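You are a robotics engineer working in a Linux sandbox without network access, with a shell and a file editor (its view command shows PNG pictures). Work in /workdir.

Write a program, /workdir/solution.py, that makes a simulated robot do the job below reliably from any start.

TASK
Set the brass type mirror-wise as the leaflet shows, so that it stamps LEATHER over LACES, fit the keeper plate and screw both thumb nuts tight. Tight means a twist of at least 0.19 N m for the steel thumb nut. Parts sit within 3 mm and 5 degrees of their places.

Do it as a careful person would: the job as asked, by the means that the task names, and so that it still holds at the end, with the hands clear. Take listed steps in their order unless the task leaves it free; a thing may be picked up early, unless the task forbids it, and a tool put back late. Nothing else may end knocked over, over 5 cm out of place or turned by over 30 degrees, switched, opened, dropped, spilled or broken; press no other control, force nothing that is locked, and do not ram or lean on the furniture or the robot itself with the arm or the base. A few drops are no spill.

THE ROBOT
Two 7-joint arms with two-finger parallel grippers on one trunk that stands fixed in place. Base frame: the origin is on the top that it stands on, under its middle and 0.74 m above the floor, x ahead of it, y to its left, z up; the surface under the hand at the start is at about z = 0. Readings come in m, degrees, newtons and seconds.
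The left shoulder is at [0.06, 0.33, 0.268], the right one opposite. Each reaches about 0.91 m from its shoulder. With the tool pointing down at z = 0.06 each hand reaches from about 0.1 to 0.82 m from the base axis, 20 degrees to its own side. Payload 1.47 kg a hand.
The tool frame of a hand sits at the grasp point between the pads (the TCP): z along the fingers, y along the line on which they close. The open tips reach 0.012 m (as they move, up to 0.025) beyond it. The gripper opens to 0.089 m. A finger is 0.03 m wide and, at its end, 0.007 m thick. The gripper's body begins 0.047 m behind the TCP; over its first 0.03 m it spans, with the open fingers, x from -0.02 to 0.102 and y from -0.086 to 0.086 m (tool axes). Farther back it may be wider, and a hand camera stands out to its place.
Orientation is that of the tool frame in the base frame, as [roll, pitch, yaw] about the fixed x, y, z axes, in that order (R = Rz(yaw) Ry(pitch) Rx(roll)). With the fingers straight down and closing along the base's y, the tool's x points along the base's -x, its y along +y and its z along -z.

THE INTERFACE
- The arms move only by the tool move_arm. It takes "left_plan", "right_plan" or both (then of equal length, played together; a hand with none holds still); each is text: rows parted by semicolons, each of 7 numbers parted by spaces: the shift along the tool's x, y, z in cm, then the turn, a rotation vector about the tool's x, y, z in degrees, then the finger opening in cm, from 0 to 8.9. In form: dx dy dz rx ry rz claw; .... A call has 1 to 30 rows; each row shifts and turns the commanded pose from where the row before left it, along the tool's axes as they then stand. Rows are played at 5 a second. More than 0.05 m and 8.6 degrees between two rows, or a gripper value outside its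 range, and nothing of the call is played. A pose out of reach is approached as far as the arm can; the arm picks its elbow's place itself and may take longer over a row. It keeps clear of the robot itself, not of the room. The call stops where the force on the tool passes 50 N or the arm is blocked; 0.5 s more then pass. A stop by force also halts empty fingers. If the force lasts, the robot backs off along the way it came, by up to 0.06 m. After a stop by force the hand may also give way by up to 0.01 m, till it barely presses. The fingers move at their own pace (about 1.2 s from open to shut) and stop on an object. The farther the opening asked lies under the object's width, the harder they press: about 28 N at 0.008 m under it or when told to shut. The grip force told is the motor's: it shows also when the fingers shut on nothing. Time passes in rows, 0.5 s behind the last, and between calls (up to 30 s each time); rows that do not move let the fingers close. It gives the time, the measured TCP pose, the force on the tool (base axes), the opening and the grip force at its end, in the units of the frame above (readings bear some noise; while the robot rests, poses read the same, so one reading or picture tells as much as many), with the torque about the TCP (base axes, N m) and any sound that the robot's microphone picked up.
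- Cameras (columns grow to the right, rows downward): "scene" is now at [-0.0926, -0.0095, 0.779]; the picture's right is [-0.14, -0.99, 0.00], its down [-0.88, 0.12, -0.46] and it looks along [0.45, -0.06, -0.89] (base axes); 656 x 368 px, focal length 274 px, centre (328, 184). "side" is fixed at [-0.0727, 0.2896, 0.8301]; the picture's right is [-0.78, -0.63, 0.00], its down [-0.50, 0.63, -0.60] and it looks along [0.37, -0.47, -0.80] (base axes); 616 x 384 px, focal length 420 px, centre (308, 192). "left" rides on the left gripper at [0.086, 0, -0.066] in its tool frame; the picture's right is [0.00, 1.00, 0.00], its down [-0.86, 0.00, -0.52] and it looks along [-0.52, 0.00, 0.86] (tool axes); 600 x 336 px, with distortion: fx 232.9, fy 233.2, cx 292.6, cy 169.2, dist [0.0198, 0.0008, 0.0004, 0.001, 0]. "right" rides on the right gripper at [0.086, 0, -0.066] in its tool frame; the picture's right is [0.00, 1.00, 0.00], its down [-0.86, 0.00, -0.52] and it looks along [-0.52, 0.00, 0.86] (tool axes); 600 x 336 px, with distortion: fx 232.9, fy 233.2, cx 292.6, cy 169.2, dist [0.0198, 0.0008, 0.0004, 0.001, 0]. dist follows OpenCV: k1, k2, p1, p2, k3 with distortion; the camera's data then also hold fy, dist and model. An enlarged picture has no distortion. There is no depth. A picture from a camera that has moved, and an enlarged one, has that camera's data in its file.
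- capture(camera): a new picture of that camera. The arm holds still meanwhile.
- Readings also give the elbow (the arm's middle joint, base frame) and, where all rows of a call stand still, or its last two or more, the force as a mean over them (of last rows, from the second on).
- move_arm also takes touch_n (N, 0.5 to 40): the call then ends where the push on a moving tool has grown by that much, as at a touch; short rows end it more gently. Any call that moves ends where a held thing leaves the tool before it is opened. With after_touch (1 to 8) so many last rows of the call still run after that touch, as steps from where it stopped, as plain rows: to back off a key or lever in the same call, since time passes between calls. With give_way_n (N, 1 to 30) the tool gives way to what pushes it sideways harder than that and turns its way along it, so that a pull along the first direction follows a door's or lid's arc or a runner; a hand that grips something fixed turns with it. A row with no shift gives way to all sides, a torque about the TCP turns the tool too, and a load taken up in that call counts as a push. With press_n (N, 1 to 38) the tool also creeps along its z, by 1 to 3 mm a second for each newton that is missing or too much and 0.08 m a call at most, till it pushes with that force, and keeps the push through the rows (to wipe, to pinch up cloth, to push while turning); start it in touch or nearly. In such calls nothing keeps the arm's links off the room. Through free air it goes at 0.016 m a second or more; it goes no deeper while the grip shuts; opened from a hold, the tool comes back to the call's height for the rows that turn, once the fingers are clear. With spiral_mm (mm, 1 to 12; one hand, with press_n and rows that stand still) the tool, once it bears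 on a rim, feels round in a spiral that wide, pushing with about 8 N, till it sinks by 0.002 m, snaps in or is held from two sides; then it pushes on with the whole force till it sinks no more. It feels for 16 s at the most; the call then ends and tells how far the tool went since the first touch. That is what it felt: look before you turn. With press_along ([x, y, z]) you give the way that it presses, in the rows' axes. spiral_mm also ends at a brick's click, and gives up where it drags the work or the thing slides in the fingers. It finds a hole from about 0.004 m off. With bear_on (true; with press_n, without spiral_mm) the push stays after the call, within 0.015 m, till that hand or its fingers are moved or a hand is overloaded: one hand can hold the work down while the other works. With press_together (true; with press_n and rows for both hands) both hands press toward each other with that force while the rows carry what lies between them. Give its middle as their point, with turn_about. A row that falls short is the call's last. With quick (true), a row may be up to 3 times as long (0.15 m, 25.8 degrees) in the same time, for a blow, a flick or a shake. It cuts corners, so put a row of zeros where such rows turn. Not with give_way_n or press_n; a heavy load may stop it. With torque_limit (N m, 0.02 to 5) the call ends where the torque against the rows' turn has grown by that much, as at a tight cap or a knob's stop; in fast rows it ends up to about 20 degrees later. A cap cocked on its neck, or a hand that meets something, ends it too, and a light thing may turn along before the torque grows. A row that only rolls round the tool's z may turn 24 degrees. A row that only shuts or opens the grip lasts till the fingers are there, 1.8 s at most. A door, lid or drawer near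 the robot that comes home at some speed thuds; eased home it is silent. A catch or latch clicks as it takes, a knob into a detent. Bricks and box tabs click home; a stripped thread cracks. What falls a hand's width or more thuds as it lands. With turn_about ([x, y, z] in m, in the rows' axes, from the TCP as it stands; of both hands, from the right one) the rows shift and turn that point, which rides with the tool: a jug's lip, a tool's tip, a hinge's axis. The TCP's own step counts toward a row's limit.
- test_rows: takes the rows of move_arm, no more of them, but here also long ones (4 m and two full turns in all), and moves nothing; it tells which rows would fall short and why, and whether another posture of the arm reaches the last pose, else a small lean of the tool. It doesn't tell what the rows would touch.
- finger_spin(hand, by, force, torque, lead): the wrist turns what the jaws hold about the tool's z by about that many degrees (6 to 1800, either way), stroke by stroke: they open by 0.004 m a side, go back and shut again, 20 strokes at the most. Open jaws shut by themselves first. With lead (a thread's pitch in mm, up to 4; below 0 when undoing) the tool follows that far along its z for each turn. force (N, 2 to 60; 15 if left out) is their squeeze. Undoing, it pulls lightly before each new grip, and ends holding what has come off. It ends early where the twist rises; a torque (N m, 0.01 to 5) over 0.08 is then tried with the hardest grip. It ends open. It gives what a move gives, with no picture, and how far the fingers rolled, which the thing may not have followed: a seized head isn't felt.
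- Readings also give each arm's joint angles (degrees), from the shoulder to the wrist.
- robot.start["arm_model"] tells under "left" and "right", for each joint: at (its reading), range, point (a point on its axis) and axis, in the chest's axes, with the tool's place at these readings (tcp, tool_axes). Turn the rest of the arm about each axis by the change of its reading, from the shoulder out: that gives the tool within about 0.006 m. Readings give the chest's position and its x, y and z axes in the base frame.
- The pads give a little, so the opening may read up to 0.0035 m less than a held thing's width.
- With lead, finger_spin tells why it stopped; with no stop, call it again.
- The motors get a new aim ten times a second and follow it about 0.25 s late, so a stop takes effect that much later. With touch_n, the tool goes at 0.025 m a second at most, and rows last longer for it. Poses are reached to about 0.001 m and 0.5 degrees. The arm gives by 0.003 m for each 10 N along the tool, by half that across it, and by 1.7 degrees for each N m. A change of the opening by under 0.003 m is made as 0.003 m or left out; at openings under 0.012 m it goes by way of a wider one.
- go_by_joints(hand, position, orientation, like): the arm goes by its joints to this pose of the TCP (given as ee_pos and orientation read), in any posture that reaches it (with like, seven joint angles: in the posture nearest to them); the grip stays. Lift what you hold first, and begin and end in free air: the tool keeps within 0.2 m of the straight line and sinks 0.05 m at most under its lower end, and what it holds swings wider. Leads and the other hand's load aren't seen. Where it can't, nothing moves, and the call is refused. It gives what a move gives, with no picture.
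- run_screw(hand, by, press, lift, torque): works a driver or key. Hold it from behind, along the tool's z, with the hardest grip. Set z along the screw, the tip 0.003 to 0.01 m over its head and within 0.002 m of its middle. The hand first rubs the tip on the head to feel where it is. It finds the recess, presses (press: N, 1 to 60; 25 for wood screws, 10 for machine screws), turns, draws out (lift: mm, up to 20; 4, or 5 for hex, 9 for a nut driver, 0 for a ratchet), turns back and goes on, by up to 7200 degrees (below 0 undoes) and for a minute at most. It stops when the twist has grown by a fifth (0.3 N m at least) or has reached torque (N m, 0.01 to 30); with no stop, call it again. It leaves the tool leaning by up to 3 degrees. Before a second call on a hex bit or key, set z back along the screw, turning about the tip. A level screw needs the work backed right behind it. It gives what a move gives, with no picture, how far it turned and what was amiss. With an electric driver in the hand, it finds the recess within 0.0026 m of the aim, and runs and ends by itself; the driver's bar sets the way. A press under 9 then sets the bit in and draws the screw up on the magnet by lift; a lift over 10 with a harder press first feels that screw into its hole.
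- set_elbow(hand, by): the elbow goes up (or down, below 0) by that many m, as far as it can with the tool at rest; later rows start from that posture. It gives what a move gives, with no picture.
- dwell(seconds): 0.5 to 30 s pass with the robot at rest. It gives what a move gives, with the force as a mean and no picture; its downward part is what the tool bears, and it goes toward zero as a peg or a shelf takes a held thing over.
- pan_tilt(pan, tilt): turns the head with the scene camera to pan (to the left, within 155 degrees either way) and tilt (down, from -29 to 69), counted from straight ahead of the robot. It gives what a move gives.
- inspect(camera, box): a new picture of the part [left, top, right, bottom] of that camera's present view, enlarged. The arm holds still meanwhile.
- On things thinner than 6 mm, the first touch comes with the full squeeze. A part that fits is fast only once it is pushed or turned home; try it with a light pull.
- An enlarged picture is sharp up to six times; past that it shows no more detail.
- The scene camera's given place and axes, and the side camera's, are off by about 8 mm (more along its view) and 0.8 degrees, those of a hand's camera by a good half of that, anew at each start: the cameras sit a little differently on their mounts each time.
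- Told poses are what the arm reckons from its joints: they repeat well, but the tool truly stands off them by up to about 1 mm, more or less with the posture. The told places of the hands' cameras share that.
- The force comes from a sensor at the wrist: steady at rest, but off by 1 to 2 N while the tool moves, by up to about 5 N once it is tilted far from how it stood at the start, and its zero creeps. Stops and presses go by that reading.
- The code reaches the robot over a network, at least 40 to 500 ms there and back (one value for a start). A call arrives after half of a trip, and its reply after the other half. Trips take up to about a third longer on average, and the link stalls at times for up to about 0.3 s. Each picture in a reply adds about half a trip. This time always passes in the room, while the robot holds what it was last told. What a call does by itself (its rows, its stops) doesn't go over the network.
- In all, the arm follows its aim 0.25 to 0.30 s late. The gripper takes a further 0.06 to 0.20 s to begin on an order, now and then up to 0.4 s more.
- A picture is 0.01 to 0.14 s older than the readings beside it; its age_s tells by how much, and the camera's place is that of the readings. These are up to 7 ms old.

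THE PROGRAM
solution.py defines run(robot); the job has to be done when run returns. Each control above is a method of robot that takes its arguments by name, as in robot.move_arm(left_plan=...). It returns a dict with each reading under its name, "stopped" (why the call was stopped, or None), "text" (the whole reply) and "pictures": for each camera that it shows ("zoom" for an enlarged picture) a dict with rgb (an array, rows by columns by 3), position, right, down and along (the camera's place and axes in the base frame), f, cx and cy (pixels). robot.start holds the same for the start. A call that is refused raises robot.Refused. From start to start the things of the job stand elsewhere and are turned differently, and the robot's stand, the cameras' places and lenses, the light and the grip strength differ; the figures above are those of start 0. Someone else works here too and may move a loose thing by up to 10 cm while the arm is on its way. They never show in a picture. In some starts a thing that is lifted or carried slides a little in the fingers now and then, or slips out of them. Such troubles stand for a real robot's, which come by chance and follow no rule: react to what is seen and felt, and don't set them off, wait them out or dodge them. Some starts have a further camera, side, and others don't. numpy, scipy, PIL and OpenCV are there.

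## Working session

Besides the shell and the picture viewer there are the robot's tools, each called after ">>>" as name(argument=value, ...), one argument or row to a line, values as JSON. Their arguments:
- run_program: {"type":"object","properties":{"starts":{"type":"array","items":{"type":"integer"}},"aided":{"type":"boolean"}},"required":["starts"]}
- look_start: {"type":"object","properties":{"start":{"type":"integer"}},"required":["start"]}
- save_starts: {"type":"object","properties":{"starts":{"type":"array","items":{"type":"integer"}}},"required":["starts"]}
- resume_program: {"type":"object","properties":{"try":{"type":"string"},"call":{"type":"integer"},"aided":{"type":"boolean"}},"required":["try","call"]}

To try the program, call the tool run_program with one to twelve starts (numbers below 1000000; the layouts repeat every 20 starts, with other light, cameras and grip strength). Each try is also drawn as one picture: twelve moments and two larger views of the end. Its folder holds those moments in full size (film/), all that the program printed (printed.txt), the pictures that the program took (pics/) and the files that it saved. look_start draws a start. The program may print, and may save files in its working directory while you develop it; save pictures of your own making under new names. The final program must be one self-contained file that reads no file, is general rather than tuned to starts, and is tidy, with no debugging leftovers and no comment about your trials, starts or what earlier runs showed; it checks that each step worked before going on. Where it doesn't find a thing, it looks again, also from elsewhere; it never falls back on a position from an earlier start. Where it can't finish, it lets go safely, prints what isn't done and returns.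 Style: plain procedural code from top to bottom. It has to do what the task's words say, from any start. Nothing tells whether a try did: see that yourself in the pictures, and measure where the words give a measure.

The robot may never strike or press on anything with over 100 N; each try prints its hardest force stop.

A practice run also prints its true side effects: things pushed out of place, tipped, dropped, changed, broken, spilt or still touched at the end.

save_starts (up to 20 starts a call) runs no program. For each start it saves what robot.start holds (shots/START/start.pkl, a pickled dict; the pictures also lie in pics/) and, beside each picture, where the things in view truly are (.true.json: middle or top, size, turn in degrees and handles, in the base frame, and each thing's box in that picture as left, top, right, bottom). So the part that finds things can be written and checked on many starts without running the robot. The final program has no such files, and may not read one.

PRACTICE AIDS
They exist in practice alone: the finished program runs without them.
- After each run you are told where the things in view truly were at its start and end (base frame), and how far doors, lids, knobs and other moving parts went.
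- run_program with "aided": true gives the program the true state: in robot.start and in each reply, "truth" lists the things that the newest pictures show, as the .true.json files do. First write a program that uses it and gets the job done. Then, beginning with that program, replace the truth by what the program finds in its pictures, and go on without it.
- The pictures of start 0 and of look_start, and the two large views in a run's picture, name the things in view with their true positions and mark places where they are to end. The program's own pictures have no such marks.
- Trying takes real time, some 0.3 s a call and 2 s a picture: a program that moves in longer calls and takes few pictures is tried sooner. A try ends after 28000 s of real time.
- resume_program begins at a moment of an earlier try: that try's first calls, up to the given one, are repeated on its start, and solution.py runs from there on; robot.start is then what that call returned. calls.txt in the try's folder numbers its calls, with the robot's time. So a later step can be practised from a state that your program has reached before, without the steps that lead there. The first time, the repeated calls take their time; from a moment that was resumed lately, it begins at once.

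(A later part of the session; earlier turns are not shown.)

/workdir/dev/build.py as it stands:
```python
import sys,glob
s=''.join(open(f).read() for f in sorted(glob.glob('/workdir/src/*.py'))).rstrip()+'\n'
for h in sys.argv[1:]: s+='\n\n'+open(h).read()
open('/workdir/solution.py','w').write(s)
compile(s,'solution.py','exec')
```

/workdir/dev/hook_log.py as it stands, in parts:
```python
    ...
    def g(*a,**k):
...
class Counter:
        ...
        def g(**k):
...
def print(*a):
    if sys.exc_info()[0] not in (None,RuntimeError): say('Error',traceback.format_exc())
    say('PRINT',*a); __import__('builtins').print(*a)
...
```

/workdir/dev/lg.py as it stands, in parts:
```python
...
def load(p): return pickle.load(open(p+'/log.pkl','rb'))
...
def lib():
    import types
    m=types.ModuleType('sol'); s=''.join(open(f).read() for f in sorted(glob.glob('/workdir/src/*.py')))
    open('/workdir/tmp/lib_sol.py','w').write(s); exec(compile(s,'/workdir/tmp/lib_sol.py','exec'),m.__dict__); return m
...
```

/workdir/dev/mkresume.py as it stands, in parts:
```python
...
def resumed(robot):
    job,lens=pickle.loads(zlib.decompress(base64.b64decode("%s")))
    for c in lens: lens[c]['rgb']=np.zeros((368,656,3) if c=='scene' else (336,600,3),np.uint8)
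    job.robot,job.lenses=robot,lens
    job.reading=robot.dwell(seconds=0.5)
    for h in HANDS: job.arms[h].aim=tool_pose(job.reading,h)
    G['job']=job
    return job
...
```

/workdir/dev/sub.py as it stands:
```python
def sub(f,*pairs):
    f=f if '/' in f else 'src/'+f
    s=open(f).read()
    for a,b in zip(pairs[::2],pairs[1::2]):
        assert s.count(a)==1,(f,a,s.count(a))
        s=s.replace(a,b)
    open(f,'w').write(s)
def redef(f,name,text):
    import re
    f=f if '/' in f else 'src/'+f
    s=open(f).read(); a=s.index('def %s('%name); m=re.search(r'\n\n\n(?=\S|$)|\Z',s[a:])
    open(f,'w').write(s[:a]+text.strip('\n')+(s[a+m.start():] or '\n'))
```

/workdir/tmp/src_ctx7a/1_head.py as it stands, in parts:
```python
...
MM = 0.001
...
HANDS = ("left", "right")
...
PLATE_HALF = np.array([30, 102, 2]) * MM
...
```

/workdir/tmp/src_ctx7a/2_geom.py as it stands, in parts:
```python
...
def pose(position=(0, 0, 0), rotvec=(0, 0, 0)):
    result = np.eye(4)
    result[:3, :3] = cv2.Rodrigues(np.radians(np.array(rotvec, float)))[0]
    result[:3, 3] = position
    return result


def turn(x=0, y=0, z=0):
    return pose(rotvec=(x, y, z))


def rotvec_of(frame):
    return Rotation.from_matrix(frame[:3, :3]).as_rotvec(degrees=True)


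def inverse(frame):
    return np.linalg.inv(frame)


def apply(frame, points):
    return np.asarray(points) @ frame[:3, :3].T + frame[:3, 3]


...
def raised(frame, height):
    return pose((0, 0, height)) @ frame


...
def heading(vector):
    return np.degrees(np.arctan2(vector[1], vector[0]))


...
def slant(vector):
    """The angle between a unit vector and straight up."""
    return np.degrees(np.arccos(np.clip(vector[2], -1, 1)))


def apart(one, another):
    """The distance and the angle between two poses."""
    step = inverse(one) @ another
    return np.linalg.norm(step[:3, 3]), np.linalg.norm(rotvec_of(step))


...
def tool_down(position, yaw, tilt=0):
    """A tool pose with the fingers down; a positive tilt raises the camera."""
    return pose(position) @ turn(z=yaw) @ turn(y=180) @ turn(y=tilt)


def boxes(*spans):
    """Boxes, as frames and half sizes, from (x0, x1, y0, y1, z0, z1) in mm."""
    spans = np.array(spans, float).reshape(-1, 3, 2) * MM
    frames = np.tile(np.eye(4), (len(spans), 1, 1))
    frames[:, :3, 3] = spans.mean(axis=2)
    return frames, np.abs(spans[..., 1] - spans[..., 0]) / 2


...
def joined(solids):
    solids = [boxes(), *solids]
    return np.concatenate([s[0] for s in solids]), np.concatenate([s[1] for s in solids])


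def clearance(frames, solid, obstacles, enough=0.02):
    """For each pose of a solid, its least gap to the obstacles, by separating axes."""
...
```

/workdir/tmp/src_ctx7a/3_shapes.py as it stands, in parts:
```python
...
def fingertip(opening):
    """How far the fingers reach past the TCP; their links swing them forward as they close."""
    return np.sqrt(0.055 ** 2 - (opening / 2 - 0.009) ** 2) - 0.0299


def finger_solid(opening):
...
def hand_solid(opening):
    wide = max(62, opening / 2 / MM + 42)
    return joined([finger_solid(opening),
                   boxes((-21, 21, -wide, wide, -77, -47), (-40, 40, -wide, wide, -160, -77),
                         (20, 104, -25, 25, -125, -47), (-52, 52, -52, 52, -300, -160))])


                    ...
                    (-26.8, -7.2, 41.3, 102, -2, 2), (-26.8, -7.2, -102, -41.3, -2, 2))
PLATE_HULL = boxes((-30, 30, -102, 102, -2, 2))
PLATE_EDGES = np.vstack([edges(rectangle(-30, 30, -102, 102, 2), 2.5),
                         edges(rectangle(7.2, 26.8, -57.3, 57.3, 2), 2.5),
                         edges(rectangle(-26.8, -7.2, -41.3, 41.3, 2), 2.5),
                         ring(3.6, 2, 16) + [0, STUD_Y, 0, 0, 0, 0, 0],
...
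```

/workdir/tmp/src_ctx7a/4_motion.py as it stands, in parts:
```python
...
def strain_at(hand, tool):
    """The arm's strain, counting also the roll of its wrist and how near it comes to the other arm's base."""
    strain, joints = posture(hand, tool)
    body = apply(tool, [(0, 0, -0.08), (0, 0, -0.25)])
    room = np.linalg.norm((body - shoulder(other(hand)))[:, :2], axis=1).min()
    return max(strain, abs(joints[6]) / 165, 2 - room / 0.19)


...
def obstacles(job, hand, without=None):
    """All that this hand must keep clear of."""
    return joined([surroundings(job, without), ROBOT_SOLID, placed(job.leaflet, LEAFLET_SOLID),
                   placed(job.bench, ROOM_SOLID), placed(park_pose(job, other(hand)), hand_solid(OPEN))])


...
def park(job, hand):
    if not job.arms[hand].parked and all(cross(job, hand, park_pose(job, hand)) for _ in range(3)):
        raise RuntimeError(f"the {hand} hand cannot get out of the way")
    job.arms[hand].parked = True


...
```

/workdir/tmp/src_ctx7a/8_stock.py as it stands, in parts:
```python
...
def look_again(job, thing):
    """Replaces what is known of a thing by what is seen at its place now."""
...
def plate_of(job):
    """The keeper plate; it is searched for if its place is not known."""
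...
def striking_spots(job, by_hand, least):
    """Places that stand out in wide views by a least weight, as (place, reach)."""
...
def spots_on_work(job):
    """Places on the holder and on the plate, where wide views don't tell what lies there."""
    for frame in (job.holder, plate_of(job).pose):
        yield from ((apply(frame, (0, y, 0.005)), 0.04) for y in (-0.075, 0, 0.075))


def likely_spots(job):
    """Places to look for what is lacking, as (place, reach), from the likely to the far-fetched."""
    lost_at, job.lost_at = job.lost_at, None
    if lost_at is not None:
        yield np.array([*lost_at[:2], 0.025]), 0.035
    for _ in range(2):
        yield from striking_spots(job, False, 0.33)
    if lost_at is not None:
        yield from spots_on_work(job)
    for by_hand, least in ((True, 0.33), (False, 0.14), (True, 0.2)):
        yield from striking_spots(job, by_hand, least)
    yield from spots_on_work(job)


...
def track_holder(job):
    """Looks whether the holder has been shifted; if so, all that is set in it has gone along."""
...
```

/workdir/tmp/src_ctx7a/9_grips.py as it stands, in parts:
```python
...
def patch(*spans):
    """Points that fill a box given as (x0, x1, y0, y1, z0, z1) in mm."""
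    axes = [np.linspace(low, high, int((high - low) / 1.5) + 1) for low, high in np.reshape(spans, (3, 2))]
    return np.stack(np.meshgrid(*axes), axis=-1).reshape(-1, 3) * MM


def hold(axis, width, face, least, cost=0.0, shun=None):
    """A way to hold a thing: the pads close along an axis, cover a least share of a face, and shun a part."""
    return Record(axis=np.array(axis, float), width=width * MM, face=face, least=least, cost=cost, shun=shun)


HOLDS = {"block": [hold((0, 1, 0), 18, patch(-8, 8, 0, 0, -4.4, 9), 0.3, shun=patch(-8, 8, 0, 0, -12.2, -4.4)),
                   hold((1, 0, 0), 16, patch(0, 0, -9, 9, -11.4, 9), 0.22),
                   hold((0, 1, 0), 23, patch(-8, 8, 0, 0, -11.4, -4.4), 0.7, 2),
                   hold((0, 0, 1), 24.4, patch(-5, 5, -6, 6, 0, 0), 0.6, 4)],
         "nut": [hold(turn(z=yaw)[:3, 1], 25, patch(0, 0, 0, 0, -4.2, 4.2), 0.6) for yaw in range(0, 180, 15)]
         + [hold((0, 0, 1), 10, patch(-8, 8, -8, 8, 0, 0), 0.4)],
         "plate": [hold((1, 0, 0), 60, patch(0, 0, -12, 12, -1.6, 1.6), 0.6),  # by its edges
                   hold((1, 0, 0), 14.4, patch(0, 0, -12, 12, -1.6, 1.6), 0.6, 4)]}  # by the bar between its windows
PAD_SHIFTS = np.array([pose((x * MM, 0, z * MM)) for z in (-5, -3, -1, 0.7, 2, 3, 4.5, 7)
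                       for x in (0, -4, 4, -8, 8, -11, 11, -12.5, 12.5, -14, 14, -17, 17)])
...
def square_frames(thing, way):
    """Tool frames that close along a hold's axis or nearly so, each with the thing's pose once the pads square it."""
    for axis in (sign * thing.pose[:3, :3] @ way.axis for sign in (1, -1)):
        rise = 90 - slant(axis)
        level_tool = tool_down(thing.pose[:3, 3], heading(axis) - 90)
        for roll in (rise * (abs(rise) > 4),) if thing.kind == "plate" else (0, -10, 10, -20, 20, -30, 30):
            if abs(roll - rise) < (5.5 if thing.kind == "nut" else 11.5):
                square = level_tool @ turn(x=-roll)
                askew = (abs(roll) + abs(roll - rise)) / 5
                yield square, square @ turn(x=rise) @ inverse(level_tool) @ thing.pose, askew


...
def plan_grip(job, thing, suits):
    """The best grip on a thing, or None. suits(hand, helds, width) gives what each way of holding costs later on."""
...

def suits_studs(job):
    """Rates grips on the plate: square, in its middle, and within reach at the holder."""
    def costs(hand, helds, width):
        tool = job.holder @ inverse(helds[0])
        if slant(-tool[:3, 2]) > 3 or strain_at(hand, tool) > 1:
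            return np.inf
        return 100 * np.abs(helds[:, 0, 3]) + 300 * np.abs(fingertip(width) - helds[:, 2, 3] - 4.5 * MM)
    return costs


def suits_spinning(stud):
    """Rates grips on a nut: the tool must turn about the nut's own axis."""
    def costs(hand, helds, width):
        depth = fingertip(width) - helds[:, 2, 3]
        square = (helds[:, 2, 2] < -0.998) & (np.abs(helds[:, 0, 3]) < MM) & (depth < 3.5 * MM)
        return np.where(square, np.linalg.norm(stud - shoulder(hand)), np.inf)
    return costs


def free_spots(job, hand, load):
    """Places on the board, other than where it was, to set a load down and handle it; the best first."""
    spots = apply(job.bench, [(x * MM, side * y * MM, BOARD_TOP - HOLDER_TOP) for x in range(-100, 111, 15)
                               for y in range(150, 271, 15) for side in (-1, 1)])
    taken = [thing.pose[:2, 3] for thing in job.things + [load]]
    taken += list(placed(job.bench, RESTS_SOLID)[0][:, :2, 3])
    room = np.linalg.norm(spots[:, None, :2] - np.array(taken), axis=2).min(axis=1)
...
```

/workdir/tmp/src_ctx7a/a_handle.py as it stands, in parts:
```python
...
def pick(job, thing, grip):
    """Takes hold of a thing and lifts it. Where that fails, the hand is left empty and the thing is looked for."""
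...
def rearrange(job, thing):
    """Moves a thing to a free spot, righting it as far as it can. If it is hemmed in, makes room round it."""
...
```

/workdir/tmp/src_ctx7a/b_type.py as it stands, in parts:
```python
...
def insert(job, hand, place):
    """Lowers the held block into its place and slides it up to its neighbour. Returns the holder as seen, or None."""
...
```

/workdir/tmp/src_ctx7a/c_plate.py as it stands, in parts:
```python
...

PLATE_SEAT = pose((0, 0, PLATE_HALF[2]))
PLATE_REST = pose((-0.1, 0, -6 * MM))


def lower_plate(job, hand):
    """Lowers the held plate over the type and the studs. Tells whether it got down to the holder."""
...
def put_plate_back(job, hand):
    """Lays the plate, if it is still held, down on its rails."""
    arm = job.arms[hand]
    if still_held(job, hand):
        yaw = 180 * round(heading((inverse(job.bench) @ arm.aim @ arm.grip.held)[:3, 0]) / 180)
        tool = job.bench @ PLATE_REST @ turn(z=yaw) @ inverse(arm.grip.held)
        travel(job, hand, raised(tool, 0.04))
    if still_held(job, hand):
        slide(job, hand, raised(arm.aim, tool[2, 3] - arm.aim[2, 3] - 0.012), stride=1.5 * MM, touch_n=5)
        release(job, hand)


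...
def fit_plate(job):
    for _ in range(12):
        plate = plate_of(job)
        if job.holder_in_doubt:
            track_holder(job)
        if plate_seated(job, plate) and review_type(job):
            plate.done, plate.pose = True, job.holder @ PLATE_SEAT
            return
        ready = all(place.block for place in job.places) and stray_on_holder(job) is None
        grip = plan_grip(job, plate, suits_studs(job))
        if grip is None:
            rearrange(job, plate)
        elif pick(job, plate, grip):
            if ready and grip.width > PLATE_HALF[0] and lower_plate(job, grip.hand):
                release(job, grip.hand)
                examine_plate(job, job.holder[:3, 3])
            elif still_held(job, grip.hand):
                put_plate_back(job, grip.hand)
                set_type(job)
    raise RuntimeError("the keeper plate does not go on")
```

```bash
cd /workdir && cat > tmp/ed1.py <<'EOF'
import sys; sys.path.insert(0,'dev')
from sub import sub, redef
# --- re-survey
redef('src/8_stock.py','likely_spots','''def resurvey(job):
    """Looks again where the holder and the loose plate are, as what falls may knock them aside."""
    track_holder(job)
    if not plate_of(job).done:
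        look_again(job, plate_of(job))
    plate_of(job)


def likely_spots(job):
    """Places to look for what is lacking, as (place, reach), from the likely to the far-fetched."""
    lost_at, job.lost_at = job.lost_at, None
    if lost_at is not None:
        resurvey(job)
        yield np.array([*lost_at[:2], 0.025]), 0.035
    for _ in range(2):
        yield from striking_spots(job, False, 0.33)
    if lost_at is None:
        resurvey(job)
    yield from spots_on_work(job)
    for by_hand, least in ((True, 0.33), (False, 0.14), (True, 0.2)):
        yield from striking_spots(job, by_hand, least)
''')
# --- plate holds
sub('src/9_grips.py','''def hold(axis, width, face, least, cost=0.0, shun=None):
    """A way to hold a thing: the pads close along an axis, cover a least share of a face, and shun a part."""
    return Record(axis=np.array(axis, float), width=width * MM, face=face, least=least, cost=cost, shun=shun)
''','''def hold(axis, width, face, least, cost=0.0, shun=None, at=(0, 0, 0)):
    """A way to hold a thing at a point: the pads close along an axis, cover a least share of a face and shun a part."""
    at = np.array(at) * MM
    return Record(axis=np.array(axis, float), width=width * MM, face=at + face, least=least, cost=cost, shun=shun, at=at)
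''','''         "plate": [hold((1, 0, 0), 60, patch(0, 0, -12, 12, -1.6, 1.6), 0.6),  # by its edges
                   hold((1, 0, 0), 14.4, patch(0, 0, -12, 12, -1.6, 1.6), 0.6, 4)]}  # by the bar between its windows
''','''         "plate": [hold((1, 0, 0), 60, patch(0, 0, -12, 12, -1.6, 1.6), 0.6, abs(y) / 20, at=(0, y, 0))  # its edges
                   for y in (0, -35, 35, -80, 80)]
         + [hold((1, 0, 0), 14.4, patch(0, 0, -12, 12, -1.6, 1.6), 0.6, 4)]}  # the bar between its windows
''','''tool_down(thing.pose[:3, 3], heading(axis) - 90)''','''tool_down(apply(thing.pose, way.at), heading(axis) - 90)''')
redef('src/9_grips.py','suits_studs','''def suits_studs(job):
    """Rates grips on the plate: square, by the middle of its edges, and within reach at the holder."""
    def costs(hand, helds, width):
        tool, aside = job.holder @ inverse(helds[0]), np.abs(helds[:, 0, 3])
        if width < PLATE_HALF[0] or slant(-tool[:3, 2]) > 3 or strain_at(hand, tool) > 1:
            return np.inf
        return np.where(aside < 0.015, 100 * aside + 300 * np.abs(fingertip(width) - helds[:, 2, 3] - 4.5 * MM), np.inf)
    return costs


def plate_rest(job, frame):
    """The plate's pose on its rails, turned the same way round as a given pose."""
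    return job.bench @ PLATE_REST @ turn(z=180 * round(heading((inverse(job.bench) @ frame)[:3, 0]) / 180))


def suits_rails(job, plate):
    """Rates grips on the plate by whether the hand can lay it down on its rails."""
    def costs(hand, helds, width):
        tools = raised(plate_rest(job, plate.pose), 3 * MM) @ inverse(helds)
        if strain_at(hand, tools[0]) > 1:
            return np.inf
        gaps = clearance(tools, hand_solid(width + 8 * MM), obstacles(job, hand, plate))
        return np.where(gaps > 0, slant(-tools[0, :3, 2]) / 15, np.inf)
    return costs
''')
sub('src/c_plate.py','''PLATE_SEAT = pose((0, 0, PLATE_HALF[2]))
PLATE_REST = pose((-0.1, 0, -6 * MM))


''','','''        yaw = 180 * round(heading((inverse(job.bench) @ arm.aim @ arm.grip.held)[:3, 0]) / 180)
        tool = job.bench @ PLATE_REST @ turn(z=yaw) @ inverse(arm.grip.held)
''','''        tool = plate_rest(job, arm.aim @ arm.grip.held) @ inverse(arm.grip.held)
''','''        grip = plan_grip(job, plate, suits_studs(job))
        if grip is None:
            rearrange(job, plate)
        elif pick(job, plate, grip):
            if ready and grip.width > PLATE_HALF[0] and lower_plate(job, grip.hand):
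''','''        grip = fitting = plan_grip(job, plate, suits_studs(job)) if ready else None
        if grip is None and not (ready and apart(plate.pose, plate_rest(job, plate.pose))[0] < 5 * MM):
            grip = plan_grip(job, plate, suits_rails(job, plate))
        if grip is None:
            rearrange(job, plate)
        elif pick(job, plate, grip):
            if fitting and lower_plate(job, grip.hand):
''')
sub('src/3_shapes.py','''PLATE_HULL = boxes((-30, 30, -102, 102, -2, 2))
''','''PLATE_HULL = boxes((-30, 30, -102, 102, -2, 2))
PLATE_SEAT = pose((0, 0, PLATE_HALF[2]))  # in the holder's frame
PLATE_REST = pose((-0.1, 0, -6 * MM))  # in the bench's frame
''')
EOF
python3 tmp/ed1.py && python3 dev/build.py && cat dev/lg.py && cat > tmp/t_pg2.py <<'EOF'
import sys,time; sys.path.insert(0,'dev')
from lg import *
S=lib(); np.set_printoptions(precision=1,suppress=True,linewidth=200); MM=.001
for f in sys.argv[1:]:
    job,p=pickle.load(open(f,'rb'))
    for a in job.arms.values(): a.setbacks=[]
    print(f,(S.inverse(job.holder)@p.pose)[:3,3]*1000,S.rotvec_of(p.pose))
    for name,su in(('studs',S.suits_studs(job)),('rails',S.suits_rails(job,p))):
        t=time.time(); g=S.plan_grip(job,p,su)
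        print(name,g and (g.hand,g.width,g.opening,round(g.cost,1),g.held[:3,3]*1000,S.rotvec_of(g.held),g.tool[:3,2]),'%.1fs'%(time.time()-t))
EOF
python3 tmp/t_pg2.py tmp/pg_245_1166.pkl tmp/pg_240_1213.pkl
```

```text
import pickle,sys,glob,numpy as np,cv2
sys.path.insert(0,'/workdir')
def load(p): return pickle.load(open(p+'/log.pkl','rb'))
def img(v): return cv2.imdecode(v['png'],1)
def sheet(ims,cols,out,scale=1):
    ims=[cv2.resize(np.clip(i,0,255).astype(np.uint8),None,fx=scale,fy=scale,interpolation=cv2.INTER_AREA) for i in ims]
    h=max(i.shape[0] for i in ims); w=max(i.shape[1] for i in ims); rows=-(-len(ims)//cols)
    S=np.zeros((rows*h,cols*w,3),np.uint8)
    for k,i in enumerate(ims):
        if i.ndim==2: i=np.dstack([i]*3)
        S[k//cols*h:k//cols*h+i.shape[0],k%cols*w:k%cols*w+i.shape[1]]=i
    cv2.imwrite(out,S[...,::-1])
import json,os
def lib():
    import types
    m=types.ModuleType('sol'); s=''.join(open(f).read() for f in sorted(glob.glob('/workdir/src/*.py')))
    open('/workdir/tmp/lib_sol.py','w').write(s); exec(compile(s,'/workdir/tmp/lib_sol.py','exec'),m.__dict__); return m
def pic(path):
    j=json.load(open(path[:-4]+'.json')); j['rgb']=cv2.imread(path)[...,::-1]; return j
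def view_of(S,d):
    v=S.Record(**d); v.rgb=cv2.GaussianBlur(img(d).astype(np.float32),(0,0),0.8); return v
def draw(S,v,frame,model,core=None,im=None,col=(255,0,0)):
    im=np.clip(v.rgb,0,255).astype(np.uint8).copy() if im is None else im
    p=S.seen_edges(model,core,frame,v.pose[:3,3])
    for x,y in S.project(v,S.apply(frame,p[:,:3])):
        if abs(x)<2000 and abs(y)<2000: cv2.circle(im,(int(round(x*16)),int(round(y*16))),16,col,-1,shift=4)
    return im
def looks(S,pattern='/workdir/runs/00[78]*'):
    for r in sorted(glob.glob(pattern)):
        L,T,J=load(r)
        if J is None: continue
        for t in T:
            vs=[e[1] for e in L if e[0][0]=='look' and e[0][1]==t['name'] and np.allclose(e[0][2],t['centre'])]
            if vs: yield r.split('_')[-1],t,[view_of(S,v) for v in vs],J
tmp/pg_245_1166.pkl [-21.8 -12.1  18. ] [ -0.    0.  -13.7]
studs None 0.7s
rails ('left', 0.06, 0.069, np.float64(3.0), array([-39. ,  -0. ,  20.2]), array([ 127.3, -127.3,   -0. ]), array([ 0.,  0., -1.])) 2.8s
tmp/pg_240_1213.pkl [-42.   24.    4.7] [ -0.  -38.2   0.7]
studs None 0.4s
rails None 5.7s
```

```bash
cd /workdir && cat > tmp/t_pg3.py <<'EOF'
import sys,time; sys.path.insert(0,'dev')
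from lg import *
S=lib(); np.set_printoptions(precision=1,suppress=True,linewidth=200); MM=.001
job,p=pickle.load(open(sys.argv[1],'rb'))
print('holder',job.holder[:3,3]*1000,'plate',p.pose[:3,3]*1000)
su=S.suits_rails(job,p)
for way in S.HOLDS['plate']:
    for square,squared,askew in S.square_frames(p,way):
        for tilt in (-30,-15,0,15,30,45):
            mid=square@S.turn(y=tilt)@S.pose((0,0,-S.fingertip(way.width)+0.002))
            sol=S.joined([S.hand_solid(way.width+.0055),S.finger_solid(way.width)])
            out=[]
            for h in S.HANDS:
                ob=S.obstacles(job,h,p)
                gs=[S.clearance([mid],sol,(ob[0][k:k+1],ob[1][k:k+1]))[0] for k in range(len(ob[0]))]
                k=int(np.argmin(gs))
                held=(S.inverse(mid)@squared)[None]
                out.append('st%.2f gap%.1f@%s later %s'%(max(S.strain_at(h,S.raised(mid,z)) for z in (0,.08)),gs[k]*1000,np.round(ob[1][k]*1000).astype(int),su(h,held,way.width)))
            print(' w%.0f at%d tilt %d'%(way.width*1000,way.at[1]*1000,tilt),mid[:3,2],out)
EOF
python3 tmp/t_pg3.py tmp/pg_240_1213.pkl | cut -c1-190
```

```text
holder [301.  -35.4  30. ] plate [259.1 -11.3  34.7]
 w60 at0 tilt -30 [ 0.5 -0.5 -0.7] ['st0.96 gap-10.5@[140 300   7] later inf', 'st0.87 gap-10.5@[140 300   7] later [2.]']
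 w60 at0 tilt -15 [ 0.6 -0.3 -0.8] ['st0.82 gap-46.2@[ 62  60 400] later inf', 'st0.55 gap-46.2@[ 62  60 400] later [1.]']
 w60 at0 tilt 0 [ 0.6  0.  -0.8] ['st0.90 gap-44.9@[ 62  60 400] later [0.]', 'st0.71 gap-44.9@[ 62  60 400] later [0.]']
 w60 at0 tilt 15 [ 0.6  0.3 -0.8] ['st0.93 gap-30.3@[ 62  60 400] later inf', 'st0.85 gap-30.3@[ 62  60 400] later inf']
 w60 at0 tilt 30 [ 0.5  0.5 -0.7] ['st1.00 gap-10.5@[140 300   7] later inf', 'st0.98 gap-10.5@[140 300   7] later [2.]']
 w60 at0 tilt 45 [ 0.4  0.7 -0.6] ['st1.20 gap-15.9@[ 70  70 165] later inf', 'st0.90 gap-15.9@[ 70  70 165] later [3.]']
 w60 at0 tilt -30 [ 0.5  0.5 -0.7] ['st1.00 gap-10.5@[140 300   7] later [2.]', 'st0.98 gap-10.5@[140 300   7] later [2.]']
 w60 at0 tilt -15 [ 0.6  0.3 -0.8] ['st0.68 gap-30.3@[ 62  60 400] later [1.]', 'st0.85 gap-30.3@[ 62  60 400] later inf']
 w60 at0 tilt 0 [ 0.6  0.  -0.8] ['st0.69 gap-44.9@[ 62  60 400] later [0.]', 'st0.91 gap-44.9@[ 62  60 400] later [0.]']
 w60 at0 tilt 15 [ 0.6 -0.3 -0.8] ['st0.81 gap-46.2@[ 62  60 400] later inf', 'st0.93 gap-46.2@[ 62  60 400] later [1.]']
 w60 at0 tilt 30 [ 0.5 -0.5 -0.7] ['st0.96 gap-10.5@[140 300   7] later inf', 'st0.95 gap-10.5@[140 300   7] later inf']
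 w60 at0 tilt 45 [ 0.4 -0.7 -0.6] ['st0.89 gap-14.3@[34  5  4] later [3.]', 'st1.10 gap-14.3@[34  5  4] later inf']
 w60 at-35 tilt -30 [ 0.5 -0.5 -0.7] ['st0.94 gap-20.0@[ 62  60 400] later inf', 'st0.69 gap-20.0@[ 62  60 400] later [2.]']
 w60 at-35 tilt -15 [ 0.6 -0.3 -0.8] ['st0.82 gap-45.8@[ 62  60 400] later inf', 'st0.56 gap-45.8@[ 62  60 400] later [1.]']
 w60 at-35 tilt 0 [ 0.6  0.  -0.8] ['st0.90 gap-44.5@[ 62  60 400] later [0.]', 'st0.72 gap-44.5@[ 62  60 400] later [0.]']
 w60 at-35 tilt 15 [ 0.6  0.3 -0.8] ['st0.94 gap-7.5@[140 300   7] later inf', 'st0.87 gap-7.5@[140 300   7] later inf']
 w60 at-35 tilt 30 [ 0.5  0.5 -0.7] ['st1.17 gap-10.4@[140 300   7] later inf', 'st0.98 gap-10.4@[140 300   7] later [2.]']
 w60 at-35 tilt 45 [ 0.4  0.7 -0.6] ['st1.34 gap-47.9@[ 70  70 165] later inf', 'st0.92 gap-47.9@[ 70  70 165] later [3.]']
 w60 at-35 tilt -30 [ 0.5  0.5 -0.7] ['st1.17 gap-10.4@[140 300   7] later inf', 'st0.98 gap-10.4@[140 300   7] later [2.]']
 w60 at-35 tilt -15 [ 0.6  0.3 -0.8] ['st0.87 gap-7.5@[140 300   7] later [1.]', 'st0.87 gap-7.5@[140 300   7] later inf']
 w60 at-35 tilt 0 [ 0.6  0.  -0.8] ['st0.67 gap-44.5@[ 62  60 400] later [0.]', 'st0.92 gap-44.5@[ 62  60 400] later [0.]']
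 w60 at-35 tilt 15 [ 0.6 -0.3 -0.8] ['st0.80 gap-45.8@[ 62  60 400] later inf', 'st0.93 gap-45.8@[ 62  60 400] later [1.]']
 w60 at-35 tilt 30 [ 0.5 -0.5 -0.7] ['st0.94 gap-20.0@[ 62  60 400] later inf', 'st0.95 gap-20.0@[ 62  60 400] later inf']
 w60 at-35 tilt 45 [ 0.4 -0.7 -0.6] ['st0.88 gap-12.8@[140 300   7] later [3.]', 'st0.96 gap-12.8@[140 300   7] later inf']
 w60 at35 tilt -30 [ 0.5 -0.5 -0.7] ['st0.98 gap-13.6@[34  5  4] later inf', 'st1.04 gap-13.6@[34  5  4] later [2.]']
 w60 at35 tilt -15 [ 0.6 -0.3 -0.8] ['st0.84 gap-24.8@[ 62  60 400] later inf', 'st0.73 gap-24.8@[ 62  60 400] later [1.]']
 w60 at35 tilt 0 [ 0.6  0.  -0.8] ['st0.90 gap-45.1@[ 62  60 400] later [0.]', 'st0.69 gap-45.1@[ 62  60 400] later [0.]']
 w60 at35 tilt 15 [ 0.6  0.3 -0.8] ['st0.93 gap-45.7@[ 62  60 400] later inf', 'st0.82 gap-45.7@[ 62  60 400] later inf']
 w60 at35 tilt 30 [ 0.5  0.5 -0.7] ['st0.95 gap-13.0@[34  5  4] later inf', 'st0.96 gap-13.0@[34  5  4] later inf']
 w60 at35 tilt 45 [ 0.4  0.7 -0.6] ['st1.04 gap-13.1@[140 300   7] later inf', 'st0.89 gap-13.1@[140 300   7] later [3.]']
 w60 at35 tilt -30 [ 0.5  0.5 -0.7] ['st0.82 gap-13.0@[34  5  4] later [2.]', 'st0.96 gap-13.0@[34  5  4] later inf']
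 w60 at35 tilt -15 [ 0.6  0.3 -0.8] ['st0.54 gap-45.7@[ 62  60 400] later [1.]', 'st0.82 gap-45.7@[ 62  60 400] later inf']
 w60 at35 tilt 0 [ 0.6  0.  -0.8] ['st0.70 gap-45.1@[ 62  60 400] later [0.]', 'st0.90 gap-45.1@[ 62  60 400] later [0.]']
 w60 at35 tilt 15 [ 0.6 -0.3 -0.8] ['st0.83 gap-24.8@[ 62  60 400] later inf', 'st0.94 gap-24.8@[ 62  60 400] later inf']
 w60 at35 tilt 30 [ 0.5 -0.5 -0.7] ['st0.98 gap-13.6@[34  5  4] later inf', 'st1.04 gap-13.6@[34  5  4] later inf']
 w60 at35 tilt 45 [ 0.4 -0.7 -0.6] ['st0.91 gap-24.1@[ 70  70 165] later [3.]', 'st1.26 gap-24.1@[ 70  70 165] later inf']
 w60 at-80 tilt -30 [ 0.5 -0.5 -0.7] ['st0.92 gap-34.5@[ 62  60 400] later inf', 'st0.45 gap-34.5@[ 62  60 400] later [2.]']
 w60 at-80 tilt -15 [ 0.6 -0.3 -0.8] ['st0.82 gap-44.4@[ 62  60 400] later [1.]', 'st0.59 gap-44.4@[ 62  60 400] later [1.]']
 w60 at-80 tilt 0 [ 0.6  0.  -0.8] ['st0.91 gap-17.9@[ 62  60 400] later [0.]', 'st0.82 gap-17.9@[ 62  60 400] later [0.]']
 w60 at-80 tilt 15 [ 0.6  0.3 -0.8] ['st1.10 gap-12.8@[34  5  4] later inf', 'st1.16 gap-12.8@[34  5  4] later inf']
 w60 at-80 tilt 30 [ 0.5  0.5 -0.7] ['st1.38 gap-38.6@[ 70  70 165] later inf', 'st1.03 gap-38.6@[ 70  70 165] later inf']
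 w60 at-80 tilt 45 [ 0.4  0.7 -0.6] ['st1.49 gap-70.5@[ 70  70 165] later inf', 'st1.05 gap-70.5@[ 70  70 165] later inf']
 w60 at-80 tilt -30 [ 0.5  0.5 -0.7] ['st1.38 gap-38.6@[ 70  70 165] later inf', 'st0.93 gap-38.6@[ 70  70 165] later inf']
 w60 at-80 tilt -15 [ 0.6  0.3 -0.8] ['st1.10 gap-12.8@[34  5  4] later [1.]', 'st1.16 gap-12.8@[34  5  4] later inf']
 w60 at-80 tilt 0 [ 0.6  0.  -0.8] ['st0.74 gap-17.9@[ 62  60 400] later [0.]', 'st0.95 gap-17.9@[ 62  60 400] later [0.]']
 w60 at-80 tilt 15 [ 0.6 -0.3 -0.8] ['st0.79 gap-44.4@[ 62  60 400] later [1.]', 'st0.94 gap-44.4@[ 62  60 400] later [1.]']
 w60 at-80 tilt 30 [ 0.5 -0.5 -0.7] ['st0.92 gap-34.5@[ 62  60 400] later inf', 'st0.95 gap-34.5@[ 62  60 400] later inf']
 w60 at-80 tilt 45 [ 0.4 -0.7 -0.6] ['st0.88 gap-12.6@[140 300   7] later [inf]', 'st0.95 gap-12.6@[140 300   7] later inf']
 w60 at80 tilt -30 [ 0.5 -0.5 -0.7] ['st0.94 gap-11.3@[ 70  70 165] later [2.]', 'st1.27 gap-11.3@[ 70  70 165] later [2.]']
 w60 at80 tilt -15 [ 0.6 -0.3 -0.8] ['st0.93 gap-8.0@[140 300   7] later inf', 'st0.96 gap-8.0@[140 300   7] later [1.]']
 w60 at80 tilt 0 [ 0.6  0.  -0.8] ['st0.92 gap-45.0@[ 62  60 400] later [0.]', 'st0.67 gap-45.0@[ 62  60 400] later [0.]']
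 w60 at80 tilt 15 [ 0.6  0.3 -0.8] ['st0.93 gap-46.2@[ 62  60 400] later [1.]', 'st0.81 gap-46.2@[ 62  60 400] later inf']
 w60 at80 tilt 30 [ 0.5  0.5 -0.7] ['st0.94 gap-30.8@[ 62  60 400] later inf', 'st0.94 gap-30.8@[ 62  60 400] later inf']
 w60 at80 tilt 45 [ 0.4  0.7 -0.6] ['st0.95 gap-13.4@[34  5  4] later inf', 'st0.88 gap-13.4@[34  5  4] later [inf]']
 w60 at80 tilt -30 [ 0.5  0.5 -0.7] ['st0.59 gap-30.8@[ 62  60 400] later [inf]', 'st0.94 gap-30.8@[ 62  60 400] later inf']
 w60 at80 tilt -15 [ 0.6  0.3 -0.8] ['st0.57 gap-46.2@[ 62  60 400] later [1.]', 'st0.82 gap-46.2@[ 62  60 400] later inf']
 w60 at80 tilt 0 [ 0.6  0.  -0.8] ['st0.72 gap-45.0@[ 62  60 400] later [0.]', 'st0.90 gap-45.0@[ 62  60 400] later [0.]']
 w60 at80 tilt 15 [ 0.6 -0.3 -0.8] ['st0.93 gap-8.0@[140 300   7] later inf', 'st0.96 gap-8.0@[140 300   7] later inf']
 w60 at80 tilt 30 [ 0.5 -0.5 -0.7] ['st0.94 gap-11.3@[ 70  70 165] later [2.]', 'st1.27 gap-11.3@[ 70  70 165] later inf']
 w60 at80 tilt 45 [ 0.4 -0.7 -0.6] ['st0.99 gap-63.8@[ 70  70 165] later [3.]', 'st1.44 gap-63.8@[ 70  70 165] later inf']
 w14 at0 tilt -30 [ 0.5 -0.5 -0.7] ['st0.96 gap-3.0@[8 9 7] later inf', 'st0.88 gap-3.0@[8 9 7] later [2.]']
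 w14 at0 tilt -15 [ 0.6 -0.3 -0.8] ['st0.83 gap-48.7@[ 62  60 400] later inf', 'st0.55 gap-48.7@[ 62  60 400] later [1.]']
 w14 at0 tilt 0 [ 0.6  0.  -0.8] ['st0.90 gap-47.5@[ 62  60 400] later [0.]', 'st0.70 gap-47.5@[ 62  60 400] later [0.]']
 w14 at0 tilt 15 [ 0.6  0.3 -0.8] ['st0.93 gap-30.3@[ 62  60 400] later inf', 'st0.84 gap-30.3@[ 62  60 400] later inf']
 w14 at0 tilt 30 [ 0.5  0.5 -0.7] ['st1.01 gap-3.4@[8 9 7] later inf', 'st0.99 gap-3.4@[8 9 7] later [2.]']
 w14 at0 tilt 45 [ 0.4  0.7 -0.6] ['st1.22 gap-18.8@[ 70  70 165] later inf', 'st0.91 gap-18.8@[ 70  70 165] later [3.]']
 w14 at0 tilt -30 [ 0.5  0.5 -0.7] ['st1.01 gap-3.4@[8 9 7] later [2.]', 'st0.99 gap-3.4@[8 9 7] later [2.]']
 w14 at0 tilt -15 [ 0.6  0.3 -0.8] ['st0.69 gap-30.3@[ 62  60 400] later [1.]', 'st0.84 gap-30.3@[ 62  60 400] later inf']
 w14 at0 tilt 0 [ 0.6  0.  -0.8] ['st0.68 gap-47.5@[ 62  60 400] later [0.]', 'st0.91 gap-47.5@[ 62  60 400] later [0.]']
 w14 at0 tilt 15 [ 0.6 -0.3 -0.8] ['st0.81 gap-48.7@[ 62  60 400] later inf', 'st0.94 gap-48.7@[ 62  60 400] later [1.]']
 w14 at0 tilt 30 [ 0.5 -0.5 -0.7] ['st0.96 gap-3.0@[8 9 7] later inf', 'st0.95 gap-3.0@[8 9 7] later inf']
 w14 at0 tilt 45 [ 0.4 -0.7 -0.6] ['st0.90 gap-4.8@[8 9 7] later [3.]', 'st1.11 gap-4.8@[8 9 7] later inf']
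```

```bash
cd /workdir && cat > tmp/ed2.py <<'EOF'
import sys; sys.path.insert(0,'dev')
from sub import sub, redef
sub('src/9_grips.py','''         "plate": [hold((1, 0, 0), 60, patch(0, 0, -12, 12, -1.6, 1.6), 0.6, abs(y) / 20, at=(0, y, 0))  # its edges
                   for y in (0, -35, 35, -80, 80)]
         + [hold((1, 0, 0), 14.4, patch(0, 0, -12, 12, -1.6, 1.6), 0.6, 4)]}  # the bar between its windows
''','''         "plate": [hold((1, 0, 0), 60, patch(0, 0, -12, 12, -1.6, 1.6), 0.6, abs(y) / 20, at=(0, y, 0))
                   for y in (0, -35, 35, -80, 80)]  # by its edges, or else through its windows
         + [hold((1, 0, 0), width, patch(0, 0, -12, 12, -1.6, 1.6), 0.4, 4, at=(x, 0, 0))
            for x, width in ((0, 14.4), (-11.4, 37.2), (11.4, 37.2))]}
''','if width < PLATE_HALF[0] or','if width < 1.9 * PLATE_HALF[0] or',
'''    """A way to hold a thing at a point: the pads close along an axis, cover a least share of a face and shun a part."""
    at = np.array(at) * MM
    return Record(axis=np.array(axis, float), width=width * MM, face=at + face, least=least, cost=cost, shun=shun, at=at)
''','''    """A way to hold a thing at a point: the pads close along an axis, cover a least share of a face and shun a part."""
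    return Record(axis=np.array(axis, float), width=width * MM, least=least, cost=cost, shun=shun,
                  at=np.array(at) * MM, face=np.array(at) * MM + face)
''')
EOF
python3 tmp/ed2.py; python3 tmp/t_pg2.py tmp/pg_245_1166.pkl tmp/pg_240_1213.pkl; python3 tmp/t_pg3.py tmp/pg_240_1213.pkl | grep w37 | cut -c1-190;  awk 'length>120' src/*.py
```

```text
tmp/pg_245_1166.pkl [-21.8 -12.1  18. ] [ -0.    0.  -13.7]
studs None 0.9s
rails ('left', 0.06, 0.069, np.float64(3.0), array([-39. ,  -0. ,  20.2]), array([ 127.3, -127.3,   -0. ]), array([ 0.,  0., -1.])) 4.1s
tmp/pg_240_1213.pkl [-42.   24.    4.7] [ -0.  -38.2   0.7]
studs None 0.9s
rails ('left', 0.037200000000000004, 0.046200000000000005, np.float64(16.0), array([ 4. , 11.4, 23.6]), array([ 113.3, -113.3,  -25.4]), array([ 0.6,  0.4, -0.7])) 9.2s
 w37 at0 tilt -30 [ 0.5 -0.5 -0.7] ['st0.94 gap-11.0@[140 300   7] later inf', 'st0.89 gap-11.0@[140 300   7] later [2.]']
 w37 at0 tilt -15 [ 0.6 -0.3 -0.8] ['st0.81 gap-57.2@[ 62  60 400] later inf', 'st0.55 gap-57.2@[ 62  60 400] later [1.]']
 w37 at0 tilt 0 [ 0.6  0.  -0.8] ['st0.89 gap-55.9@[ 62  60 400] later [0.]', 'st0.70 gap-55.9@[ 62  60 400] later [0.]']
 w37 at0 tilt 15 [ 0.6  0.3 -0.8] ['st0.92 gap-33.9@[ 62  60 400] later inf', 'st0.83 gap-33.9@[ 62  60 400] later inf']
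 w37 at0 tilt 30 [ 0.5  0.5 -0.7] ['st1.02 gap-11.0@[140 300   7] later inf', 'st0.97 gap-11.0@[140 300   7] later inf']
 w37 at0 tilt 45 [ 0.4  0.7 -0.6] ['st1.24 gap-18.4@[ 70  70 165] later inf', 'st0.89 gap-18.4@[ 70  70 165] later [3.]']
 w37 at0 tilt -30 [ 0.5  0.5 -0.7] ['st1.02 gap-11.0@[140 300   7] later [2.]', 'st0.97 gap-11.0@[140 300   7] later inf']
 w37 at0 tilt -15 [ 0.6  0.3 -0.8] ['st0.70 gap-33.9@[ 62  60 400] later [1.]', 'st0.83 gap-33.9@[ 62  60 400] later inf']
 w37 at0 tilt 0 [ 0.6  0.  -0.8] ['st0.68 gap-55.9@[ 62  60 400] later [0.]', 'st0.90 gap-55.9@[ 62  60 400] later [0.]']
 w37 at0 tilt 15 [ 0.6 -0.3 -0.8] ['st0.80 gap-57.2@[ 62  60 400] later inf', 'st0.93 gap-57.2@[ 62  60 400] later inf']
 w37 at0 tilt 30 [ 0.5 -0.5 -0.7] ['st0.94 gap-11.0@[140 300   7] later inf', 'st0.94 gap-11.0@[140 300   7] later inf']
 w37 at0 tilt 45 [ 0.4 -0.7 -0.6] ['st0.88 gap-14.9@[34  5  4] later [3.]', 'st1.13 gap-14.9@[34  5  4] later inf']
 w37 at0 tilt -30 [ 0.5 -0.5 -0.7] ['st0.98 gap-0.6@[6 7 1] later inf', 'st0.86 gap-0.6@[6 7 1] later [2.]']
 w37 at0 tilt -15 [ 0.6 -0.3 -0.8] ['st0.85 gap-39.3@[ 62  60 400] later inf', 'st0.54 gap-39.3@[ 62  60 400] later [1.]']
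 w37 at0 tilt 0 [ 0.6  0.  -0.8] ['st0.91 gap-38.0@[ 62  60 400] later [0.]', 'st0.71 gap-38.0@[ 62  60 400] later [0.]']
 w37 at0 tilt 15 [ 0.6  0.3 -0.8] ['st0.94 gap-26.8@[ 62  60 400] later [1.]', 'st0.85 gap-26.8@[ 62  60 400] later inf']
 w37 at0 tilt 30 [ 0.5  0.5 -0.7] ['st0.99 gap-0.6@[6 7 1] later inf', 'st1.00 gap-0.6@[6 7 1] later [2.]']
 w37 at0 tilt 45 [ 0.4  0.7 -0.6] ['st1.19 gap-18.1@[ 70  70 165] later inf', 'st0.93 gap-18.1@[ 70  70 165] later [3.]']
 w37 at0 tilt -30 [ 0.5  0.5 -0.7] ['st0.99 gap-0.6@[6 7 1] later [2.]', 'st1.00 gap-0.6@[6 7 1] later [2.]']
 w37 at0 tilt -15 [ 0.6  0.3 -0.8] ['st0.68 gap-26.8@[ 62  60 400] later [1.]', 'st0.86 gap-26.8@[ 62  60 400] later inf']
 w37 at0 tilt 0 [ 0.6  0.  -0.8] ['st0.69 gap-38.0@[ 62  60 400] later [0.]', 'st0.92 gap-38.0@[ 62  60 400] later [0.]']
 w37 at0 tilt 15 [ 0.6 -0.3 -0.8] ['st0.82 gap-39.3@[ 62  60 400] later inf', 'st0.95 gap-39.3@[ 62  60 400] later [1.]']
 w37 at0 tilt 30 [ 0.5 -0.5 -0.7] ['st0.98 gap-0.6@[6 7 1] later inf', 'st0.96 gap-0.6@[6 7 1] later inf']
 w37 at0 tilt 45 [ 0.4 -0.7 -0.6] ['st0.92 gap-2.5@[6 7 1] later [3.]', 'st1.09 gap-2.5@[6 7 1] later inf']
```

```bash
cd /workdir && grep -n "FAULT drop plate" -A8 runs/027_start240/log.txt | cut -c1-170 | head -14; grep -n "FAULT drop plate" -A8 runs/027_start245/log.txt | cut -c1-170 | head -12; grep -E "c(75[0-9]|76[0-9]) " runs/027_start248/log.txt | cut -c1-170;  grep -E "c(67[0-9]|68[0-9]|69[0-9]) " runs/027_start259/log.txt | cut -c1-170; sed -n 1204,1216p runs/027_start240/calls.txt | cut -c1-150
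```

```text
342:2113.2 c1203  FAULT drop plate [-35.7  23.7  53.5]
343-2117.8 c1206  = cross it left the tool
344-2117.8 c1206  LOST plate [265.3 -10.7  66.3]
345-2117.8 c1206= lower_plate False
346-2126.2 c1213= examine_plate plate None [258.9 -11.2  33.9] tilt38 yaw0.4 s0.84
347-2126.2 c1213rearrange plate None [258.9 -11.2  33.9] tilt38 yaw0.4 s0.84
348-2126.2 c1213  drag plate None [258.9 -11.2  33.9] tilt38 yaw0.4 s0.84
349-2168.3 c1217      move left {'touch_n': 3} err [-0.3 -0.2 10.5] F [1.  0.4 0.3] w0.0 TOUCH
350-2173.2 c1218      move left {'press_n': 4} err [0.1 0.4 0.1] F [ 1.5 -2.6  4.3] w0.0 
300:1800.4 c1156  FAULT drop plate [-21.2 -12.5  54. ]
301-1804.7 c1159  = cross it left the tool
302-1804.7 c1159  LOST plate [328.5   4.2  66.3]
303-1804.7 c1159= lower_plate False
304-1812.7 c1166= examine_plate plate None [327.3   3.7  48. ] tilt0 yaw-13.7 s0.94
305-1812.7 c1166rearrange plate None [327.3   3.7  48. ] tilt0 yaw-13.7 s0.94
306-1812.7 c1166  drag plate None [327.3   3.7  48. ] tilt0 yaw-13.7 s0.94
307-1832.8 c1170      move left {'touch_n': 3} err [ 0.2 -0.2  6.9] F [-0.9  0.5  0.6] w0.0 TOUCH
308-1837.8 c1171      move left {'press_n': 4} err [-1.5  0.3 -0.2] F [-3.7  0.5  4.3] w0.0 
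1232.0 c753       move right {'touch_n': 10} err [-0.4  0.1 -0.3] F [-0.2  0.  -0.6] w18.1 
1233.5 c754   = pick True w18.1
1241.6 c759   FAULT drop block [-106.6   -7.3   85. ]
1246.1 c762   = cross it left the tool
1246.1 c762   LOST block [258.9  44.5  92.2]
1246.1 c762   = insert FAILED
1246.1 c762   put_down right
1077.4 c675         move left {'touch_n': 10} err [ 0.9  0.3 -0.8] F [-0.6 -0.3 -1.3] w18.1 
1078.8 c676     = pick True w18.1
1078.8 c676     put_down left
1087.8 c681       FAULT drop block [-78.8 -34.7  85. ]
1092.1 c684       = cross it left the tool
1092.1 c684       LOST block [284.5  -8.8  94.5]
1102.0 c693 = examine [284.5  -8.8] -> None
1102.0 c693 overviews False
1204 2114.7 s move_arm
1205 2116.1 s move_arm
1206 2117.8 s move_arm
1207 2119.0 s move_arm
1208 2120.5 s go_by_joints
1209 2122.0 s move_arm
1210 2122.4 s inspect
1211 2124.7 s go_by_joints
1212 2126.2 s move_arm
1213 2126.7 s inspect
1214 2159.9 s move_arm
1215 2161.9 s go_by_joints
1216 2163.6 s move_arm
```

```bash
cd /workdir && cat > tmp/body.py <<'EOF'
def run(robot):
    job=resumed(robot)
    job.things=[t for t in job.things if t.kind!='plate']
    job.lost_at=np.array([0.265,-0.0107,0.066])
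    fit_plate(job)
    for hand in HANDS: park(job,hand)
EOF
python3 dev/mkresume.py runs/027_start240 1213 tmp/body.py
```

```text
snapshot look 1213
```

>>> resume_program(
  try="027_start240",
  call=1213,
  aided=true,
)

```text
start 240: the program ran to its end; ended at 2347 s after 118 calls; force stops 0; side effects: none; picture: runs/028_start240/film.png
truly, at the start (base frame, m): type holder middle [0.339, -0.035, 0.029], turned -90.0 degrees; letter l block middle [0.475, -0.017, 0.011], turned -85.0 degrees; letter e block middle [0.354, 0.164, 0.026], turned 150.0 degrees; letter a block middle [0.263, -0.234, 0.026], turned 61.0 degrees; letter t block middle [0.214, 0.131, 0.026], turned -136.0 degrees; letter h block middle [0.456, -0.093, 0.012], turned -15.0 degrees; letter e block middle [0.459, 0.088, 0.012], turned -25.0 degrees; letter r block middle [0.357, -0.196, 0.026], turned 64.0 degrees; letter l block middle [0.215, 0.247, 0.026], turned 60.0 degrees; letter a block middle [0.328, -0.241, 0.026], turned -13.0 degrees; letter c block middle [0.46, 0.151, 0.012], turned 28.0 degrees; letter e block middle [0.304, -0.286, 0.026], turned -170.0 degrees; letter s block middle [0.443, 0.046, 0.026], turned 72.0 degrees; blue keeper plate middle [0.2, -0.035, 0.024], turned -90.0 degrees; steel thumb nut middle [0.266, 0.224, 0.019], turned -47.0 degrees; steel thumb nut middle [0.361, -0.305, 0.019], turned -8.0 degrees
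truly, at the end (base frame, m): type holder middle [0.339, -0.035, 0.029], turned -90.0 degrees; letter l block middle [0.284, -0.068, 0.034], turned -90.0 degrees; letter e block middle [0.318, -0.004, 0.034], turned -90.0 degrees; letter a block middle [0.318, -0.052, 0.034], turned -90.0 degrees; letter t block middle [0.318, -0.036, 0.034], turned -90.0 degrees; letter h block middle [0.318, -0.02, 0.034], turned -90.0 degrees; letter e block middle [0.318, -0.068, 0.034], turned -90.0 degrees; letter r block middle [0.318, 0.012, 0.034], turned -90.0 degrees; letter l block middle [0.317, -0.084, 0.034], turned -90.0 degrees; letter a block middle [0.284, -0.052, 0.034], turned -90.0 degrees; letter c block middle [0.284, -0.036, 0.034], turned -90.0 degrees; letter e block middle [0.283, -0.02, 0.034], turned -90.0 degrees; letter s block middle [0.283, -0.003, 0.034], turned -90.0 degrees; blue keeper plate middle [0.3, -0.036, 0.032], turned -89.0 degrees; steel thumb nut middle [0.266, 0.224, 0.019], turned -47.0 degrees; steel thumb nut middle [0.361, -0.305, 0.019], turned -8.0 degrees
```

```bash
cd /workdir; grep -v "sits True" runs/028_start240/log.txt | cut -c1-170 | head -50; cat > tmp/body.py <<'EOF'
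def run(robot):
    job=resumed(robot)
    job.things=[t for t in job.things if t.kind!='plate']
    job.lost_at=np.array([0.3285,0.0042,0.066])
    fit_plate(job)
    for hand in HANDS: park(job,hand)
EOF
python3 dev/mkresume.py runs/027_start245 1166 tmp/body.py
```

```text
2135.2 c7   = examine_plate plate None [259.  -11.3  34.6] tilt38 yaw0.8 s0.83
2135.2 c7   pick plate None [259.  -11.3  34.6] tilt38 yaw0.8 s0.83 | left w37 open46 tilt45 cost16.0 held [ 4.  11.4 23.6]
2182.3 c17      move left {'touch_n': 10} err [-0.4  0.7  0.1] F [ 0.7  0.2 -1.2] w37.3 
2183.8 c18  = pick True w37.3
2193.4 c20    move left {'touch_n': 5} err [-0.1 -0.3 11.8] F [0.7 0.7 0.9] w37.3 TOUCH
2196.9 c22  overviews False
2226.2 c43  = examine_plate plate None [201.  -34.1  23.4] tilt1 yaw0.3 s1.00
2226.2 c43  review_type 
2238.6 c49    = track_holder [0. 0. 0.] [-0.  0. -0.]
2251.9 c58  = review_type True
2251.9 c58  pick plate None [201.  -34.1  23.4] tilt1 yaw0.3 s1.00 | left w60 open69 tilt0 cost0.6 held [ 0.   0.  16.4]
2272.0 c68      move left {'touch_n': 10} err [-0.5  0.8  0.8] F [ 1.3  0.2 -1.1] w59.9 
2273.5 c69  = pick True w59.9
2273.5 c69  lower_plate left
2275.6 c71    in hand True shift [-0.3 -0.2  0. ] rot [ 0.  -0.5 -0.4] sup 0.71 TRUE-EST [ 0.5 -0.   1.1]
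2275.6 c72    = sight_holder [-0.2  0.   0. ] [ 0.  -0.   0.1] sup 0.70 TRUE-EST [-0.4 -0.6 -1. ]
2288.0 c77      move left {'touch_n': 7} err [0.1 0.2 2. ] F [1.2 0.6 0.6] w59.9 TOUCH
2288.0 c77  = lower_plate True
2300.0 c87  = examine_plate plate None [301.3 -35.5  32. ] tilt0 yaw1.1 s0.91
2300.0 c87  review_type 
2310.8 c94    = track_holder [0. 0. 0.] [-0.  0. -0.]
2323.6 c103   sits False L None like 0.00 sup 0.47 [-0.4 -0.2  0. ] [ 0.  -0.   0.1]
2337.1 c112 = review_type True
2346.8 c118 end cpu 63 elbow -0.28 peak MB 187
snapshot look 1166
```

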